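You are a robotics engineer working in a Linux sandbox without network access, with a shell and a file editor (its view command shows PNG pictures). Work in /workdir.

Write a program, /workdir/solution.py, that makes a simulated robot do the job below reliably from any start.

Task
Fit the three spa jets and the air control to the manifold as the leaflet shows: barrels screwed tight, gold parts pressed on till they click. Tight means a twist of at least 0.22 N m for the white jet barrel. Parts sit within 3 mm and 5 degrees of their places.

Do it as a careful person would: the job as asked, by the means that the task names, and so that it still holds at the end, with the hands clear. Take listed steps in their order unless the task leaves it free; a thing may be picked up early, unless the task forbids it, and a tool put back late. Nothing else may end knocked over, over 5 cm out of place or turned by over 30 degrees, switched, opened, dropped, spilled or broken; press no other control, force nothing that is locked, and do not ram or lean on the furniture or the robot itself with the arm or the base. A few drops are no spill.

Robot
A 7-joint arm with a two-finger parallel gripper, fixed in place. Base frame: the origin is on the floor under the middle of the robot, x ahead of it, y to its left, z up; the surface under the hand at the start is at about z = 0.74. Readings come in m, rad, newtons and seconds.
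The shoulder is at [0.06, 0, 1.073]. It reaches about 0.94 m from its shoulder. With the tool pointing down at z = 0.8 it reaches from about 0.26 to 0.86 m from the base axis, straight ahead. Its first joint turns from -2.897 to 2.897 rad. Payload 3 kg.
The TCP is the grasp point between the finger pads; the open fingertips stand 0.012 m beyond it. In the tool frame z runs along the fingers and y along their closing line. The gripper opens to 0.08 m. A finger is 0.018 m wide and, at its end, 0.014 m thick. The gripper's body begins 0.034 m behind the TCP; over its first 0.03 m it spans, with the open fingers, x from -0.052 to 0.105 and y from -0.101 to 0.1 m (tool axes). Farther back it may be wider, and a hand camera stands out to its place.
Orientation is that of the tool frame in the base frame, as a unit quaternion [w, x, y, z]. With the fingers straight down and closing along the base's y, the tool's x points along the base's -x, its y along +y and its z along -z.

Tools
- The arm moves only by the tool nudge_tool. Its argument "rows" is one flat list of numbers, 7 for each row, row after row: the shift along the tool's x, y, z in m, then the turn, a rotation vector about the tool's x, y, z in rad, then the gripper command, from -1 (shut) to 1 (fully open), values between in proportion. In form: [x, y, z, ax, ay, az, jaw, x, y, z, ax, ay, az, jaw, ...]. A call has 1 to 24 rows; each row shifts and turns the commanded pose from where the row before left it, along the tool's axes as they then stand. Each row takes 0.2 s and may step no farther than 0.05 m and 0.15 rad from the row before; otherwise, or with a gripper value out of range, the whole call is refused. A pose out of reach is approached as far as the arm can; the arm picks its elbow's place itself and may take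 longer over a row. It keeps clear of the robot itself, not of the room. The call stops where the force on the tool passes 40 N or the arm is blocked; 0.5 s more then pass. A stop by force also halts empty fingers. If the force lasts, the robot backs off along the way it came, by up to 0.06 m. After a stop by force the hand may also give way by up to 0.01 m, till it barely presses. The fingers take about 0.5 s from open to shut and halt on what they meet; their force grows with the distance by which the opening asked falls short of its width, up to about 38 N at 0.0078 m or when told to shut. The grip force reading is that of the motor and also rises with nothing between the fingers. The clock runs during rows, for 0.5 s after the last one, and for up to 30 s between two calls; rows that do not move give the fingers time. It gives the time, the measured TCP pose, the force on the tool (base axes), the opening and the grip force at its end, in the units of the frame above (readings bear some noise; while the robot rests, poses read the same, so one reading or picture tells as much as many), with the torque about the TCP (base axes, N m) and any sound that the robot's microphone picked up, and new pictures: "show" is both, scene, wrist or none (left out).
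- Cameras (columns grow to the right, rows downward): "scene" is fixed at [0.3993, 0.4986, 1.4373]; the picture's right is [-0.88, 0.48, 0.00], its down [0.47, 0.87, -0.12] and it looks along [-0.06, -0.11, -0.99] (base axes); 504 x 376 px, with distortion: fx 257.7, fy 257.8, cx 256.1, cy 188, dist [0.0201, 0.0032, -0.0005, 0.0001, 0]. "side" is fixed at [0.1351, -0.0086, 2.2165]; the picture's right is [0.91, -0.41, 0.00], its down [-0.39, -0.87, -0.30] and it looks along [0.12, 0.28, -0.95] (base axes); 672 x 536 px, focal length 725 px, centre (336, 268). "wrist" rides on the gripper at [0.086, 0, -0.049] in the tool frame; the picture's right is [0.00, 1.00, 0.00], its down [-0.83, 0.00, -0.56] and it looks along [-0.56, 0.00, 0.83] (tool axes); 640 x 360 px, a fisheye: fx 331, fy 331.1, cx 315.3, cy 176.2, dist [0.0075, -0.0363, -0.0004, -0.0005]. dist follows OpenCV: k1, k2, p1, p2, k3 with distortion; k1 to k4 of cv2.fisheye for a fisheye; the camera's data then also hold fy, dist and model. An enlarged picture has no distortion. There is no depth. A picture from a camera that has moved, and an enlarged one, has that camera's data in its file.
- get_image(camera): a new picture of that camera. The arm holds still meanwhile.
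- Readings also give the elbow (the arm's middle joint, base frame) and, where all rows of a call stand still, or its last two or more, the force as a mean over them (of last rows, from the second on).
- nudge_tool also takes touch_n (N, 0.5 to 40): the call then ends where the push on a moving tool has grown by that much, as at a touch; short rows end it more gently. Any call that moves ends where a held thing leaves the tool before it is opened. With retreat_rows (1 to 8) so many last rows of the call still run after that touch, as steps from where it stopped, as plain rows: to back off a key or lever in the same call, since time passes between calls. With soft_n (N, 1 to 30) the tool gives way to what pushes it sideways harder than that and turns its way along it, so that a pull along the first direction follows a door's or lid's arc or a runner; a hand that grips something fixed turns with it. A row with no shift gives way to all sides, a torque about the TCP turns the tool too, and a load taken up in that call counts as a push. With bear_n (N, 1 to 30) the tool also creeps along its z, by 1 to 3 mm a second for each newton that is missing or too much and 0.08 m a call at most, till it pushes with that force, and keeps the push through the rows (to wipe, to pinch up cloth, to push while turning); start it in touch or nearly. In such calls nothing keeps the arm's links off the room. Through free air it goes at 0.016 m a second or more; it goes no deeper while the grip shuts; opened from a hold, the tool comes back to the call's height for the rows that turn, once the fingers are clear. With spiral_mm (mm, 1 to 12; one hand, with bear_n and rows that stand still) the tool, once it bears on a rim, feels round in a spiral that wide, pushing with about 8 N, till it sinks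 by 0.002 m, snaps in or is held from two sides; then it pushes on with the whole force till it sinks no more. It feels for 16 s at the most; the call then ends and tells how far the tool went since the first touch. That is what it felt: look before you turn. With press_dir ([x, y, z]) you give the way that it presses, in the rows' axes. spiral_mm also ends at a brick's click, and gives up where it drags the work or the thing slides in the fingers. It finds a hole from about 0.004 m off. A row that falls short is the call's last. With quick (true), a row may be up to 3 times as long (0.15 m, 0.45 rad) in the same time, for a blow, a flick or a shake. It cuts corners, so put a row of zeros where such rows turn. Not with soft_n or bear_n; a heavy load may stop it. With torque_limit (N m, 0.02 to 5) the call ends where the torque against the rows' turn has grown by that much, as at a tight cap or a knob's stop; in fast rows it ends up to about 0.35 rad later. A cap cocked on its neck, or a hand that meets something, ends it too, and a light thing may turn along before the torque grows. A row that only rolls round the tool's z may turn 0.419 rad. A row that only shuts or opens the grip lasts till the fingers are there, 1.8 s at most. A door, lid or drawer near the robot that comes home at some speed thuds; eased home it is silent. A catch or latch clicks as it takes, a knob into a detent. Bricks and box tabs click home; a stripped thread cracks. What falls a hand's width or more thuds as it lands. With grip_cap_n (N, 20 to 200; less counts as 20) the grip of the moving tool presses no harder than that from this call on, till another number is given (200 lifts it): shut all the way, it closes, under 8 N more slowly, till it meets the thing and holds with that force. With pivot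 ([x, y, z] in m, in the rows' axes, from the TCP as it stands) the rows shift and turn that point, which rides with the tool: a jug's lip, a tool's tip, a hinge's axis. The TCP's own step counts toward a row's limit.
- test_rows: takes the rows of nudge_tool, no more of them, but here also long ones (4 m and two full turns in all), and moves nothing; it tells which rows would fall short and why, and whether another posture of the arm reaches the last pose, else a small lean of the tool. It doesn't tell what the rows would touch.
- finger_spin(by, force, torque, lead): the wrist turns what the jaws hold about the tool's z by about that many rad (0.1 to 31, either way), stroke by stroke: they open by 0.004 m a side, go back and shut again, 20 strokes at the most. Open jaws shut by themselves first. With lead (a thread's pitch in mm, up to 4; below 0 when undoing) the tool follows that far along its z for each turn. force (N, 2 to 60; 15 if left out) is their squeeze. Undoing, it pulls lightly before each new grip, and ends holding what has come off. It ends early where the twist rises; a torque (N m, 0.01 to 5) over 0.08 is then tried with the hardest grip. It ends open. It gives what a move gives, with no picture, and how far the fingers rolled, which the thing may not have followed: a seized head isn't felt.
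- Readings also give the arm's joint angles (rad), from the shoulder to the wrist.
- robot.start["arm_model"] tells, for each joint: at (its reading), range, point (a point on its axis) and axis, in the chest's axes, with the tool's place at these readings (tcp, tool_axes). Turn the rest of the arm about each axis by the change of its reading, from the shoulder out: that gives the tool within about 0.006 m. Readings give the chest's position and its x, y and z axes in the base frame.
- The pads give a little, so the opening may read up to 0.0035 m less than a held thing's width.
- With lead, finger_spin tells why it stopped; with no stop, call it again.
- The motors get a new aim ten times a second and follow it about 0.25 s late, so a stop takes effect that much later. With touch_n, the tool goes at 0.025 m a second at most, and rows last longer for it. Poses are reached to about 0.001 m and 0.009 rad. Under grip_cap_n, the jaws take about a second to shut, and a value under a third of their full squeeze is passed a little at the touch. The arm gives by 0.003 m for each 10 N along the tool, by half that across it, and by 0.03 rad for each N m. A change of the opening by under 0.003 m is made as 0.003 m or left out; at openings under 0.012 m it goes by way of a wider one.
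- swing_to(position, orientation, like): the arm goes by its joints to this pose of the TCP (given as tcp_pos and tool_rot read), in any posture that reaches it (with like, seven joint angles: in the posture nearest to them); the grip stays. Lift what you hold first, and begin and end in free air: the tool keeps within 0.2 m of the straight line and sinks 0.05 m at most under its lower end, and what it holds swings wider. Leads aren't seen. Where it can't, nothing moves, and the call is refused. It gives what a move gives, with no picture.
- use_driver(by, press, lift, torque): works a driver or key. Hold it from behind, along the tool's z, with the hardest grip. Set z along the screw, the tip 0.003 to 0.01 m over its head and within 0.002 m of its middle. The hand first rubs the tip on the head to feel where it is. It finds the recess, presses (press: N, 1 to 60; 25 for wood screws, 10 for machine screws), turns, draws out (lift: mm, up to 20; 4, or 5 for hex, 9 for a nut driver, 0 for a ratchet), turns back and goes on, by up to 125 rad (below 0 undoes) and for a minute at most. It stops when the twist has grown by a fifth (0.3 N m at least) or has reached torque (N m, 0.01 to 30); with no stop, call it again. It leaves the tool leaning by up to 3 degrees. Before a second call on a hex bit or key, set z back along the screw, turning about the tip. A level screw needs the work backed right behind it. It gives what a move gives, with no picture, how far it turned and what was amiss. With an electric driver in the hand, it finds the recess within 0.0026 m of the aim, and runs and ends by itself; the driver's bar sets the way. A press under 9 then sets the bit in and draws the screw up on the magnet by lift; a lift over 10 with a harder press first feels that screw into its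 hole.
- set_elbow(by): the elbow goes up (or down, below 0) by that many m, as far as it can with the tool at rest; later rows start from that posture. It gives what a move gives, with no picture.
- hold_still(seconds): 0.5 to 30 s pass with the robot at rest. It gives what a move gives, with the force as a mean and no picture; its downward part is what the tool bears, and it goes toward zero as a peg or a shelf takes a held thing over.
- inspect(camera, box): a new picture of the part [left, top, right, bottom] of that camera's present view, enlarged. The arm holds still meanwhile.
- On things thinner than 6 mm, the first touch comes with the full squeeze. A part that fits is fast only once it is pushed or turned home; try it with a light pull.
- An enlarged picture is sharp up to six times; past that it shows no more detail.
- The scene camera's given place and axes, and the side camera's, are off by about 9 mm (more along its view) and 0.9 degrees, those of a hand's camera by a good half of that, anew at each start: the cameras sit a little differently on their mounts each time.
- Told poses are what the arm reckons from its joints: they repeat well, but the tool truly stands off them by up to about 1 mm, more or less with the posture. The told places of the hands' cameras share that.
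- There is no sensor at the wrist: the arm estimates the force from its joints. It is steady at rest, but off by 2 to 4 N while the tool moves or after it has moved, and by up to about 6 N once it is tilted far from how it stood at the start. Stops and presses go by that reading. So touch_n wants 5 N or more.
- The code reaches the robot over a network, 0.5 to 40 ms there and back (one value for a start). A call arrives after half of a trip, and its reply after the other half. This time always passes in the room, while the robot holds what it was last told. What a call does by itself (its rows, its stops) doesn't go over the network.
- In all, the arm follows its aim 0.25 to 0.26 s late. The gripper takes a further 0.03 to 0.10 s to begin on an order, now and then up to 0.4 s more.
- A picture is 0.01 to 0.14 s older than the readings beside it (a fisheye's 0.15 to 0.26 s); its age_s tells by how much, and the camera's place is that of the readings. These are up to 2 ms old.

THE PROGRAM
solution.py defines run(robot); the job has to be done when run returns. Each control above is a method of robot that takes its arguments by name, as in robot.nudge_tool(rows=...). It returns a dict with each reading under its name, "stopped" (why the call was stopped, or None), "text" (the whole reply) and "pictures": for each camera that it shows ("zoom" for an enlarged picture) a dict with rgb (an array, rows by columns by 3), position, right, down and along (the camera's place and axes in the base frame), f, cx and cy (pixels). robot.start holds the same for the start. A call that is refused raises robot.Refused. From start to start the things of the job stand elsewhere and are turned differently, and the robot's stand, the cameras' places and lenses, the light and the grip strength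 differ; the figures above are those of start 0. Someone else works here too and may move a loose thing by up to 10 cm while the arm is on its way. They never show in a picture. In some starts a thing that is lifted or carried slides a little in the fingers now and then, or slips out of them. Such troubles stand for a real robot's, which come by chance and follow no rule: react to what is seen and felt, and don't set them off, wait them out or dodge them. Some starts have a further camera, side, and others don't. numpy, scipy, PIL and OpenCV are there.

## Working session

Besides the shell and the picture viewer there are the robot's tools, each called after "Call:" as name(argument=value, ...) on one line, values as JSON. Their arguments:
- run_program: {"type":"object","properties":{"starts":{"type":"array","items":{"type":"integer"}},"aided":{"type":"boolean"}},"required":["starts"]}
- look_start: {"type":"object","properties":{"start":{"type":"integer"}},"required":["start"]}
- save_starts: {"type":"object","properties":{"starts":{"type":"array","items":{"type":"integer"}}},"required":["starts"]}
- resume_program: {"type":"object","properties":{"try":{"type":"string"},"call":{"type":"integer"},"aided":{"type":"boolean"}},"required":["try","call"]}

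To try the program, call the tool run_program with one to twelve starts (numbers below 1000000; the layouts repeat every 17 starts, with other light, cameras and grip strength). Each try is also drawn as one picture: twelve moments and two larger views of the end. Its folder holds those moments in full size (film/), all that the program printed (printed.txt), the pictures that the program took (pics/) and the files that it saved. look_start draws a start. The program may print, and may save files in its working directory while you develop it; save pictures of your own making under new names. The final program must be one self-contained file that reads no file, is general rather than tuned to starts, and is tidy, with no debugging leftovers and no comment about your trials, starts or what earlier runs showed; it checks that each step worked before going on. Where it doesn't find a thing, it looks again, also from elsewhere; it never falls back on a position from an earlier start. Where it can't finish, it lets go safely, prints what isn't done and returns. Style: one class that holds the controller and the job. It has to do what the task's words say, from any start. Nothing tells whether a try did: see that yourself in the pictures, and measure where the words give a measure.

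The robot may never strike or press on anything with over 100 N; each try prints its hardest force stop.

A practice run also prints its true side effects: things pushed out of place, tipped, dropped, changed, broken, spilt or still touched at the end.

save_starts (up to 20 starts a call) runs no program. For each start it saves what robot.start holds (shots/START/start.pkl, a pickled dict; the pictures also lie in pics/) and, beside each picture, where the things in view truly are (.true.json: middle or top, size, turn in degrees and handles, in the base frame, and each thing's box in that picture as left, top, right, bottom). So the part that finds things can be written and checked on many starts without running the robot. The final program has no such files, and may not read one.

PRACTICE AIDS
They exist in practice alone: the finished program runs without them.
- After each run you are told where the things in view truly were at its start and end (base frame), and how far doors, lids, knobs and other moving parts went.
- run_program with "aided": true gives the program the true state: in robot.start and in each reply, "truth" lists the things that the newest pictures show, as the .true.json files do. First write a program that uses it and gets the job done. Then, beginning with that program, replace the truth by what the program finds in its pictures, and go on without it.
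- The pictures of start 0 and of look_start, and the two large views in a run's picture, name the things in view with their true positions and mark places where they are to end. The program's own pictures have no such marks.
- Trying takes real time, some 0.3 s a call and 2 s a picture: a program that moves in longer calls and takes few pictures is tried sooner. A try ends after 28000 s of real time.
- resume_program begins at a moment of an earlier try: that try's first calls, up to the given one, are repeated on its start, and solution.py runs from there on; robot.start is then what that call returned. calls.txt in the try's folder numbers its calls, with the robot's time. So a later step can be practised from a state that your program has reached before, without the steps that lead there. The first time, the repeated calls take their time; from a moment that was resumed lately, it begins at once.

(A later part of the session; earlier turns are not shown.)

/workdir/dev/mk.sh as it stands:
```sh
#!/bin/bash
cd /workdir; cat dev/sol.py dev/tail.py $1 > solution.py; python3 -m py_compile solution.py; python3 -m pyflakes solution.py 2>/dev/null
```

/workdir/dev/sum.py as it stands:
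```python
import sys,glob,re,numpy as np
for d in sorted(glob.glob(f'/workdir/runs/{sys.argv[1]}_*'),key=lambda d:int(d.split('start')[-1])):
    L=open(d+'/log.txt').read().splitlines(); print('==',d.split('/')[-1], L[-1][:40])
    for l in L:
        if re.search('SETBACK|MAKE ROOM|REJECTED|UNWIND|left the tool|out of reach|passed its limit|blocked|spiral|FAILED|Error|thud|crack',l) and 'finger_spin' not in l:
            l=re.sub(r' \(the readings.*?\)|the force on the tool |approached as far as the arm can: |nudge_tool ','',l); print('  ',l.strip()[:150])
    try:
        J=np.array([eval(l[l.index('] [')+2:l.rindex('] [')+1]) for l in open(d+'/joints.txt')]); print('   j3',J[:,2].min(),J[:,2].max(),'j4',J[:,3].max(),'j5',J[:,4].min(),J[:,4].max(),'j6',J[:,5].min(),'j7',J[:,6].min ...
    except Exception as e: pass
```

Call:
run_program(starts=[34,13,38,21,24,27], aided=true)

```text
start 34: the program ran to its end; ended at 221 s after 136 calls; force stops 0; side effects: none; picture: runs/059_start34/film.png
truly, at the start (base frame, m): black gasket middle [0.207, 0.348, 0.76], turned -15.0 degrees; blue nozzle middle [0.062, 0.459, 0.754], turned -35.0 degrees; silver ball spout middle [0.665, 0.045, 0.756], turned -129.0 degrees; black gasket middle [0.228, 0.425, 0.76], turned -15.0 degrees; blue nozzle middle [0.431, 0.459, 0.754], turned -23.0 degrees; silver ball spout middle [0.631, -0.072, 0.756], turned -118.0 degrees; black gasket middle [0.248, 0.503, 0.76], turned -15.0 degrees; blue nozzle middle [0.305, 0.612, 0.754], turned 34.0 degrees; silver ball spout middle [0.547, 0.434, 0.756], turned -144.0 degrees; red air spool middle [0.773, 0.301, 0.76], turned 47.0 degrees; white jet barrel middle [0.097, 0.676, 0.763], turned -88.0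 degrees; gold face ring middle [0.354, 0.234, 0.752], turned 128.0 degrees; white jet barrel middle [0.003, 0.575, 0.763], turned -66.0 degrees; gold face ring middle [0.467, 0.166, 0.752], turned -51.0 degrees; white jet barrel middle [0.152, 0.759, 0.763], turned -80.0 degrees; gold face ring middle [0.783, 0.158, 0.752], turned 145.0 degrees
truly, at the end (base frame, m): black gasket middle [0.451, 0.322, 0.804], turned -11.0 degrees; blue nozzle middle [0.062, 0.459, 0.754], turned -35.0 degrees; silver ball spout middle [0.665, 0.045, 0.756], turned -129.0 degrees; black gasket middle [0.392, 0.379, 0.804], turned -15.0 degrees; blue nozzle middle [0.431, 0.459, 0.754], turned -23.0 degrees; silver ball spout middle [0.631, -0.072, 0.756], turned -118.0 degrees; black gasket middle [0.335, 0.437, 0.804], turned -26.0 degrees; blue nozzle middle [0.305, 0.612, 0.754], turned 34.0 degrees; silver ball spout middle [0.547, 0.434, 0.756], turned -144.0 degrees; red air spool middle [0.773, 0.301, 0.76], turned 47.0 degrees; white jet barrel middle [0.097, 0.676, 0.763], turned -88.0 degrees; gold face ring middle [0.354, 0.234, 0.752], turned 128.0 degrees; white jet barrel middle [0.003, 0.575, 0.763], turned -66.0 degrees; gold face ring middle [0.467, 0.166, 0.752], turned -51.0 degrees; white jet barrel middle [0.152, 0.759, 0.763], turned -80.0 degrees; gold face ring middle [0.783, 0.158, 0.752], turned 145.0 degrees
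All parts are fitted.

start 13: the program ran to its end; ended at 305 s after 169 calls; force stops 0; side effects: none; picture: runs/059_start13/film.png
truly, at the start (base frame, m): black gasket middle [0.313, 0.488, 0.76], turned -40.0 degrees; blue nozzle middle [0.363, 0.213, 0.754], turned 20.0 degrees; silver ball spout middle [0.697, 0.263, 0.756], turned 101.0 degrees; black gasket middle [0.364, 0.549, 0.76], turned -40.0 degrees; blue nozzle middle [0.326, 0.282, 0.754], turned 156.0 degrees; silver ball spout middle [0.695, 0.336, 0.756], turned -80.0 degrees; black gasket middle [0.416, 0.61, 0.76], turned -40.0 degrees; blue nozzle middle [0.197, 0.534, 0.754], turned 139.0 degrees; silver ball spout middle [0.774, 0.065, 0.756], turned 160.0 degrees; red air spool middle [0.491, 0.13, 0.76], turned 37.0 degrees; white jet barrel middle [0.222, 0.627, 0.763], turned 161.0 degrees; gold face ring middle [0.814, 0.361, 0.752], turned -97.0 degrees; white jet barrel middle [0.152, 0.694, 0.763], turned -116.0 degrees; gold face ring middle [0.604, 0.035, 0.752], turned -169.0 degrees; white jet barrel middle [0.258, 0.354, 0.763], turned 137.0 degrees; gold face ring middle [0.828, 0.113, 0.752], turned -17.0 degrees
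truly, at the end (base frame, m): black gasket middle [0.521, 0.322, 0.804], turned -169.0 degrees; blue nozzle middle [0.363, 0.213, 0.754], turned 20.0 degrees; silver ball spout middle [0.697, 0.263, 0.756], turned 101.0 degrees; black gasket middle [0.463, 0.379, 0.804], turned 32.0 degrees; blue nozzle middle [0.326, 0.282, 0.754], turned 156.0 degrees; silver ball spout middle [0.695, 0.336, 0.756], turned -80.0 degrees; black gasket middle [0.405, 0.438, 0.804], turned -88.0 degrees; blue nozzle middle [0.197, 0.534, 0.754], turned 139.0 degrees; silver ball spout middle [0.774, 0.065, 0.756], turned 160.0 degrees; red air spool middle [0.491, 0.13, 0.76], turned 37.0 degrees; white jet barrel middle [0.222, 0.627, 0.763], turned 161.0 degrees; gold face ring middle [0.814, 0.361, 0.752], turned -97.0 degrees; white jet barrel middle [0.152, 0.694, 0.763], turned -116.0 degrees; gold face ring middle [0.604, 0.035, 0.752], turned -169.0 degrees; white jet barrel middle [0.258, 0.354, 0.763], turned 137.0 degrees; gold face ring middle [0.828, 0.113, 0.752], turned -17.0 degrees
The gasket for port 3: the gasket slipped out of the fingers.
All parts are fitted.

start 38: the program ran to its end; ended at 236 s after 160 calls; force stops 0; side effects: none; picture: runs/059_start38/film.png
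truly, at the start (base frame, m): black gasket middle [0.149, 0.538, 0.76], turned -42.0 degrees; blue nozzle middle [0.37, 0.588, 0.754], turned 64.0 degrees; silver ball spout middle [0.521, 0.127, 0.756], turned -97.0 degrees; black gasket middle [0.203, 0.598, 0.76], turned -42.0 degrees; blue nozzle middle [-0.109, 0.615, 0.754], turned 30.0 degrees; silver ball spout middle [0.606, 0.242, 0.756], turned 76.0 degrees; black gasket middle [0.257, 0.657, 0.76], turned -42.0 degrees; blue nozzle middle [0.108, 0.809, 0.754], turned -163.0 degrees; silver ball spout middle [0.741, 0.229, 0.756], turned 26.0 degrees; red air spool middle [0.536, 0.278, 0.76], turned -4.0 degrees; white jet barrel middle [-0.047, 0.653, 0.763], turned -25.0 degrees; gold face ring middle [0.414, 0.465, 0.752], turned 105.0 degrees; white jet barrel middle [0.077, 0.747, 0.763], turned -30.0 degrees; gold face ring middle [0.393, 0.247, 0.752], turned -90.0 degrees; white jet barrel middle [0.024, 0.572, 0.763], turned 179.0 degrees; gold face ring middle [0.656, 0.33, 0.752], turned -88.0 degrees
truly, at the end (base frame, m): black gasket middle [0.321, 0.45, 0.804], turned -38.0 degrees; blue nozzle middle [0.37, 0.588, 0.754], turned 64.0 degrees; silver ball spout middle [0.521, 0.127, 0.756], turned -97.0 degrees; black gasket middle [0.379, 0.392, 0.804], turned -37.0 degrees; blue nozzle middle [-0.109, 0.615, 0.754], turned 30.0 degrees; silver ball spout middle [0.606, 0.242, 0.756], turned 76.0 degrees; black gasket middle [0.263, 0.508, 0.804], turned -20.0 degrees; blue nozzle middle [0.108, 0.809, 0.754], turned -163.0 degrees; silver ball spout middle [0.741, 0.229, 0.756], turned 26.0 degrees; red air spool middle [0.536, 0.278, 0.76], turned -4.0 degrees; white jet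 barrel middle [-0.047, 0.653, 0.763], turned -25.0 degrees; gold face ring middle [0.414, 0.465, 0.752], turned 105.0 degrees; white jet barrel middle [0.077, 0.747, 0.763], turned -30.0 degrees; gold face ring middle [0.393, 0.247, 0.752], turned -90.0 degrees; white jet barrel middle [0.024, 0.572, 0.763], turned 179.0 degrees; gold face ring middle [0.656, 0.33, 0.752], turned -88.0 degrees
All parts are fitted.

start 21: the program ran to its end; ended at 316 s after 227 calls; force stops 1, the hardest at 40 N; side effects: none; picture: runs/059_start21/film.png
truly, at the start (base frame, m): black gasket middle [0.149, 0.538, 0.76], turned -42.0 degrees; blue nozzle middle [0.37, 0.588, 0.754], turned 64.0 degrees; silver ball spout middle [0.521, 0.127, 0.756], turned -97.0 degrees; black gasket middle [0.203, 0.598, 0.76], turned -42.0 degrees; blue nozzle middle [-0.109, 0.615, 0.754], turned 30.0 degrees; silver ball spout middle [0.606, 0.242, 0.756], turned 76.0 degrees; black gasket middle [0.257, 0.657, 0.76], turned -42.0 degrees; blue nozzle middle [0.108, 0.809, 0.754], turned -163.0 degrees; silver ball spout middle [0.741, 0.229, 0.756], turned 26.0 degrees; red air spool middle [0.536, 0.278, 0.76], turned -4.0 degrees; white jet barrel middle [-0.047, 0.653, 0.763], turned -25.0 degrees; gold face ring middle [0.414, 0.465, 0.752], turned 105.0 degrees; white jet barrel middle [0.077, 0.747, 0.763], turned -30.0 degrees; gold face ring middle [0.393, 0.247, 0.752], turned -90.0 degrees; white jet barrel middle [0.024, 0.572, 0.763], turned 179.0 degrees; gold face ring middle [0.656, 0.33, 0.752], turned -88.0 degrees
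truly, at the end (base frame, m): black gasket middle [0.321, 0.449, 0.804], turned 128.0 degrees; blue nozzle middle [0.37, 0.588, 0.754], turned 64.0 degrees; silver ball spout middle [0.521, 0.127, 0.756], turned -97.0 degrees; black gasket middle [0.379, 0.391, 0.804], turned -37.0 degrees; blue nozzle middle [-0.109, 0.615, 0.754], turned 30.0 degrees; silver ball spout middle [0.606, 0.242, 0.756], turned 76.0 degrees; black gasket middle [0.264, 0.507, 0.804], turned -7.0 degrees; blue nozzle middle [0.108, 0.809, 0.754], turned -163.0 degrees; silver ball spout middle [0.741, 0.229, 0.756], turned 26.0 degrees; red air spool middle [0.536, 0.278, 0.76], turned -4.0 degrees; white jet barrel middle [-0.047, 0.653, 0.763], turned -25.0 degrees; gold face ring middle [0.414, 0.465, 0.752], turned 105.0 degrees; white jet barrel middle [0.077, 0.747, 0.763], turned -30.0 degrees; gold face ring middle [0.393, 0.247, 0.752], turned -90.0 degrees; white jet barrel middle [0.024, 0.572, 0.763], turned 179.0 degrees; gold face ring middle [0.656, 0.33, 0.752], turned -88.0 degrees
The gasket for port 2: the gasket stayed on its peg.
The gasket for port 4: the gasket stayed on its peg.
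All parts are fitted.

start 24: the program ran to its end; ended at 217 s after 130 calls; force stops 0; side effects: none; picture: runs/059_start24/film.png
truly, at the start (base frame, m): black gasket middle [0.575, -0.127, 0.76], turned -132.0 degrees; blue nozzle middle [0.36, -0.135, 0.754], turned 26.0 degrees; silver ball spout middle [0.259, -0.361, 0.756], turned -19.0 degrees; black gasket middle [0.635, -0.181, 0.76], turned -132.0 degrees; blue nozzle middle [0.505, -0.069, 0.754], turned -51.0 degrees; silver ball spout middle [0.451, -0.366, 0.756], turned -70.0 degrees; black gasket middle [0.694, -0.234, 0.76], turned -132.0 degrees; blue nozzle middle [0.538, -0.319, 0.754], turned 121.0 degrees; silver ball spout middle [0.35, -0.447, 0.756], turned 88.0 degrees; red air spool middle [0.079, -0.555, 0.76], turned -169.0 degrees; white jet barrel middle [0.411, -0.181, 0.763], turned 72.0 degrees; gold face ring middle [0.048, -0.486, 0.752], turned -146.0 degrees; white jet barrel middle [0.665, -0.039, 0.763], turned 10.0 degrees; gold face ring middle [0.176, -0.327, 0.752], turned 135.0 degrees; white jet barrel middle [0.849, -0.152, 0.763], turned 100.0 degrees; gold face ring middle [0.146, -0.698, 0.752], turned -162.0 degrees
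truly, at the end (base frame, m): black gasket middle [0.357, -0.344, 0.804], turned -110.0 degrees; blue nozzle middle [0.36, -0.135, 0.754], turned 26.0 degrees; silver ball spout middle [0.259, -0.361, 0.756], turned -19.0 degrees; black gasket middle [0.414, -0.285, 0.804], turned -101.0 degrees; blue nozzle middle [0.505, -0.069, 0.754], turned -51.0 degrees; silver ball spout middle [0.451, -0.366, 0.756], turned -70.0 degrees; black gasket middle [0.471, -0.228, 0.804], turned -129.0 degrees; blue nozzle middle [0.538, -0.319, 0.754], turned 121.0 degrees; silver ball spout middle [0.35, -0.447, 0.756], turned 88.0 degrees; red air spool middle [0.079, -0.555, 0.76], turned -169.0 degrees; white jet barrel middle [0.411, -0.181, 0.763], turned 72.0 degrees; gold face ring middle [0.048, -0.486, 0.752], turned -146.0 degrees; white jet barrel middle [0.665, -0.039, 0.763], turned 10.0 degrees; gold face ring middle [0.176, -0.327, 0.752], turned 135.0 degrees; white jet barrel middle [0.849, -0.152, 0.763], turned 100.0 degrees; gold face ring middle [0.146, -0.698, 0.752], turned -162.0 degrees
All parts are fitted.

start 27: the program ran to its end; ended at 212 s after 132 calls; force stops 0; side effects: none; picture: runs/059_start27/film.png
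truly, at the start (base frame, m): black gasket middle [0.46, -0.041, 0.76], turned -131.0 degrees; blue nozzle middle [0.544, 0.038, 0.754], turned -44.0 degrees; silver ball spout middle [0.3, -0.213, 0.756], turned -35.0 degrees; black gasket middle [0.52, -0.093, 0.76], turned -131.0 degrees; blue nozzle middle [0.535, 0.099, 0.754], turned 178.0 degrees; silver ball spout middle [0.096, -0.38, 0.756], turned 57.0 degrees; black gasket middle [0.581, -0.146, 0.76], turned -131.0 degrees; blue nozzle middle [0.688, -0.084, 0.754], turned 93.0 degrees; silver ball spout middle [-0.031, -0.633, 0.756], turned 171.0 degrees; red air spool middle [0.19, -0.614, 0.76], turned 161.0 degrees; white jet barrel middle [0.792, -0.001, 0.763], turned -7.0 degrees; gold face ring middle [0.188, -0.452, 0.752], turned -6.0 degrees; white jet barrel middle [0.398, -0.158, 0.763], turned 98.0 degrees; gold face ring middle [0.326, -0.628, 0.752], turned -128.0 degrees; white jet barrel middle [0.639, 0.072, 0.763], turned 75.0 degrees; gold face ring middle [0.088, -0.698, 0.752], turned -12.0 degrees
truly, at the end (base frame, m): black gasket middle [0.473, -0.228, 0.804], turned -130.0 degrees; blue nozzle middle [0.544, 0.038, 0.754], turned -44.0 degrees; silver ball spout middle [0.3, -0.213, 0.756], turned -35.0 degrees; black gasket middle [0.356, -0.343, 0.804], turned -99.0 degrees; blue nozzle middle [0.535, 0.099, 0.754], turned 178.0 degrees; silver ball spout middle [0.096, -0.38, 0.756], turned 57.0 degrees; black gasket middle [0.414, -0.286, 0.804], turned -131.0 degrees; blue nozzle middle [0.688, -0.084, 0.754], turned 93.0 degrees; silver ball spout middle [-0.031, -0.633, 0.756], turned 171.0 degrees; red air spool middle [0.19, -0.614, 0.76], turned 161.0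 degrees; white jet barrel middle [0.792, -0.001, 0.763], turned -7.0 degrees; gold face ring middle [0.188, -0.452, 0.752], turned -6.0 degrees; white jet barrel middle [0.398, -0.158, 0.763], turned 98.0 degrees; gold face ring middle [0.326, -0.628, 0.752], turned -128.0 degrees; white jet barrel middle [0.639, 0.072, 0.763], turned 75.0 degrees; gold face ring middle [0.088, -0.698, 0.752], turned -12.0 degrees
All parts are fitted.
```

```bash
cd /workdir; for r in runs/059_*; do echo "== $r"; awk '/ take gasket/ && /wall/ {p=1; printf "%s | ", substr($0, index($0,"take")+12, 22); next} p==1 && /TOUCH/ {printf "z %s | ", $NF} p==1 && / held / {printf "%s | ", substr($0,index($0,"held")); p=2; next} p==2 && / hand gasket/ {print substr($0,index($0,"s=")); p=0} p>0 && /SETBACK/ {print substr($0,index($0,"SETBACK")); p=0}' $r/log.txt | cut -c1-200 | head -14; done; python3 dev/sum.py 059; grep "LIGHT\|stayed" runs/059_start21/log.txt
```

```text
== runs/059_start13
[190.5 439.2 741.3] s= | z 751.9 | held [-0.3 17.8 10.6] w=8.3 | s=0.71 d [ 0.3  0.7 -0.4] ax [ 0.3 -0.4] true-off [-0.3  0.4 -1.4] tilt 0
[312.5 679.5 741.3] s= | z 751.8 | held [ 0.7 17.8 10.4] w=8.3 | SETBACK the gasket slipped out of the fingers
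[425.1 567.7 748.9] s= | held [ 0.8 17.8 14.7] w=7.9 | [311.6 678.7 741.2] s= | z 751.6 | held [ 0.1 17.8 10.8] w=8.3 | s=0.73 d [-0.   0.2 -0.5] ax [ 0.7 -1.3] true-off [ 0.1  0.9 -1. ] tilt 179
[311.5 678.5 741.4] s= | z 751.5 | held [ 0.  17.8 10.1] w=8.3 | s=0.76 d [ 0.3  0.2 -0.2] ax [ 0.7 -1.2] true-off [-0.4  0.9 -0.6] tilt 1
== runs/059_start21
[147.9 639.6 740.8] s= | z 751.8 | held [-0.2 17.8 11.1] w=8.1 | s=0.72 d [ 0.7  0.5 -1. ] ax [ 0.9 -2.5] true-off [-0.8  0.5 -0.3] tilt 3
[171.1 391.7 741.1] s= | z 752.2 | held [ 0.2 17.8 11.1] w=8.1 | s=0.74 d [-0.2  0.5 -1. ] ax [ 0.1 -2.3] true-off [-0.3  0.9 -0.6] tilt 2
[167.3 717.5 740.6] s= | z 751.6 | held [ 0.1 17.8 11.2] w=8.1 | s=0.72 d [ 0.4  0.6 -1. ] ax [-0.  -1.7] true-off [-0.7  0.6 -0.1] tilt 2
== runs/059_start24
[566.1  45.4 742. ] s= | z 752.2 | held [-0.2 17.8 10.6] w=8.4 | s=0.73 d [-0.1  0.6 -0.9] ax [0.  0.1] true-off [ 0.2 -0.5 -1.1] tilt 0
[ 745.1 -104.3  741.7] | z 752.3 | held [ 0.2 17.8 10.6] w=8.4 | s=0.73 d [ 0.2  0.6 -1. ] ax [ 0.9 -2.5] true-off [-0.4 -0.6 -1.1] tilt 2
[ 745.1 -104.8  742.2] | z 752.5 | held [-0.2 17.8 10.4] w=8.4 | s=0.73 d [ 0.5  0.6 -0.5] ax [ 1.  -1.7] true-off [-0.6 -0.1 -1.6] tilt 2
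== runs/059_start27
[ 745.8 -164.7  740.9] | z 752.3 | held [ 0.3 17.8 11.1] w=8.6 | s=0.70 d [-0.   0.5 -0.5] ax [ 1.1 -1.3] true-off [ 0.8 -0.4 -0.7] tilt 1
[ 775.2 -135.2  741.1] | z 752.1 | held [-0.4 17.8 11.1] w=8.6 | s=0.69 d [ 0.6  0.7 -1.1] ax [ 0.5 -2.6] true-off [-0.5 -0.5 -1. ] tilt 2
[625.4 -15.1 741.2] s= | z 752.1 | held [ 0.4 17.8 11. ] w=8.6 | s=0.73 d [-0.1  0.5 -0.5] ax [ 1.1 -2.4] true-off [ 0.1  0.1 -1.1] tilt 2
== runs/059_start34
[152.  560.4 741.3] s= | z 753.4 | held [-0.3 17.8 12.3] w=8.5 | s=0.75 d [ 0.6  0.6 -0.6] ax [ 1.9 -1.8] true-off [-0.5  0.4 -0.8] tilt 2
[123.4 560.6 741. ] s= | z 753.2 | held [ 0.1 17.8 12.5] w=8.5 | s=0.77 d [-0.   0.7 -0.8] ax [ 0.5 -1.4] true-off [-1.  -0.  -0.2] tilt 1
[122.1 559.9 741.5] s= | z 753.3 | held [-0.5 17.8 12. ] w=8.5 | s=0.75 d [ 0.2  0.7 -1.4] ax [ 0.7 -1.5] true-off [-0.5  0.4 -0.9] tilt 1
== runs/059_start38
[111.7 661.2 740.8] s= | z 752.4 | held [-0.1 17.8 12. ] w=8.3 | s=0.79 d [ 0.9  0.3 -0.8] ax [ 0.7 -0.8] true-off [-1.5  0.3 -0.8] tilt 1
[170.7 389.9 741.1] s= | z 752.4 | held [-0.6 17.8 11.3] w=8.3 | s=0.76 d [1.3 0.3 0.4] ax [ 0.2 -0.1] true-off [-1.1  0.5 -0.6] tilt 0
[203.  696.9 740.7] s= | z 752.5 | held [-0.8 17.8 12. ] w=8.3 | s=0.76 d [ 0.9  0.4 -0.3] ax [ 0.3 -0.1] true-off [-1.5  0.2 -0.8] tilt 0
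== 059_start13 #169 t=305 END
   #80 {} ['stopped in row 14: the held thing left the tool'] F [-0.1, -1.4, 0.3] z 852.0
   #81 t=157 SETBACK the gasket slipped out of the fingers
   j3 -0.47 0.57 j4 2.67 j5 -0.55 0.66 j6 0.2 j7 -3.43 1.22
== 059_start21 #227 t=316 END
   #44 {} ['stopped in row 4: the held thing left the tool'] F [1.1, -0.8, -1.8] z 780.9
   #49 t=88 SETBACK the gasket stayed on its peg
   #79 t=126 REJECTED gasket False [110.  659.9 754. ] true-off [ 37.  -19.9 -12. ] tilt 0
   #120 {'touch_n': 8} ['stopped in row 3: passed its limit at 40 N'] F [0.8, -0.3, 1.1] z 752.0
   #168 {} ['stopped in row 4: the held thing left the tool'] F [-0.3, -0.3, -1.3] z 780.0
   #173 t=252 SETBACK the gasket stayed on its peg
   j3 -0.22 0.82 j4 2.76 j5 -1.03 0.67 j6 0.1 j7 -2.61 1.52
== 059_start24 #130 t=217 END
   j3 -0.09 0.56 j4 2.56 j5 -0.51 0.63 j6 0.32 j7 -2.21 1.47
== 059_start27 #132 t=212 END
   j3 -0.67 0.26 j4 2.7 j5 -0.57 0.65 j6 0.12 j7 -2.31 1.39
== 059_start34 #136 t=221 END
   j3 -0.06 0.79 j4 2.76 j5 -0.64 0.53 j6 0.08 j7 -2.22 1.33
== 059_start38 #160 t=236 END
   j3 -0.59 0.1 j4 2.67 j5 -0.46 0.78 j6 0.1 j7 -2.08 1.48
#43 t=82 LIGHT True 8 c 44.20 w 44.8 gf 3.3
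#49 t=88 SETBACK the gasket stayed on its peg
#70 t=111 LIGHT True 8 c 44.20 w 44.4 gf 2.3
#114 t=176 LIGHT True 3 c 45.65 w 45.9 gf 1.1
#167 t=246 LIGHT True 8 c 44.20 w 44.8 gf 3.2
#173 t=252 SETBACK the gasket stayed on its peg
#197 t=279 LIGHT True 8 c 44.20 w 44.4 gf 2.2
```

```bash
cd /workdir; cp dev/sol.py dev/sol_v7.py; dev/mk.sh
```

```text
(no output)
```

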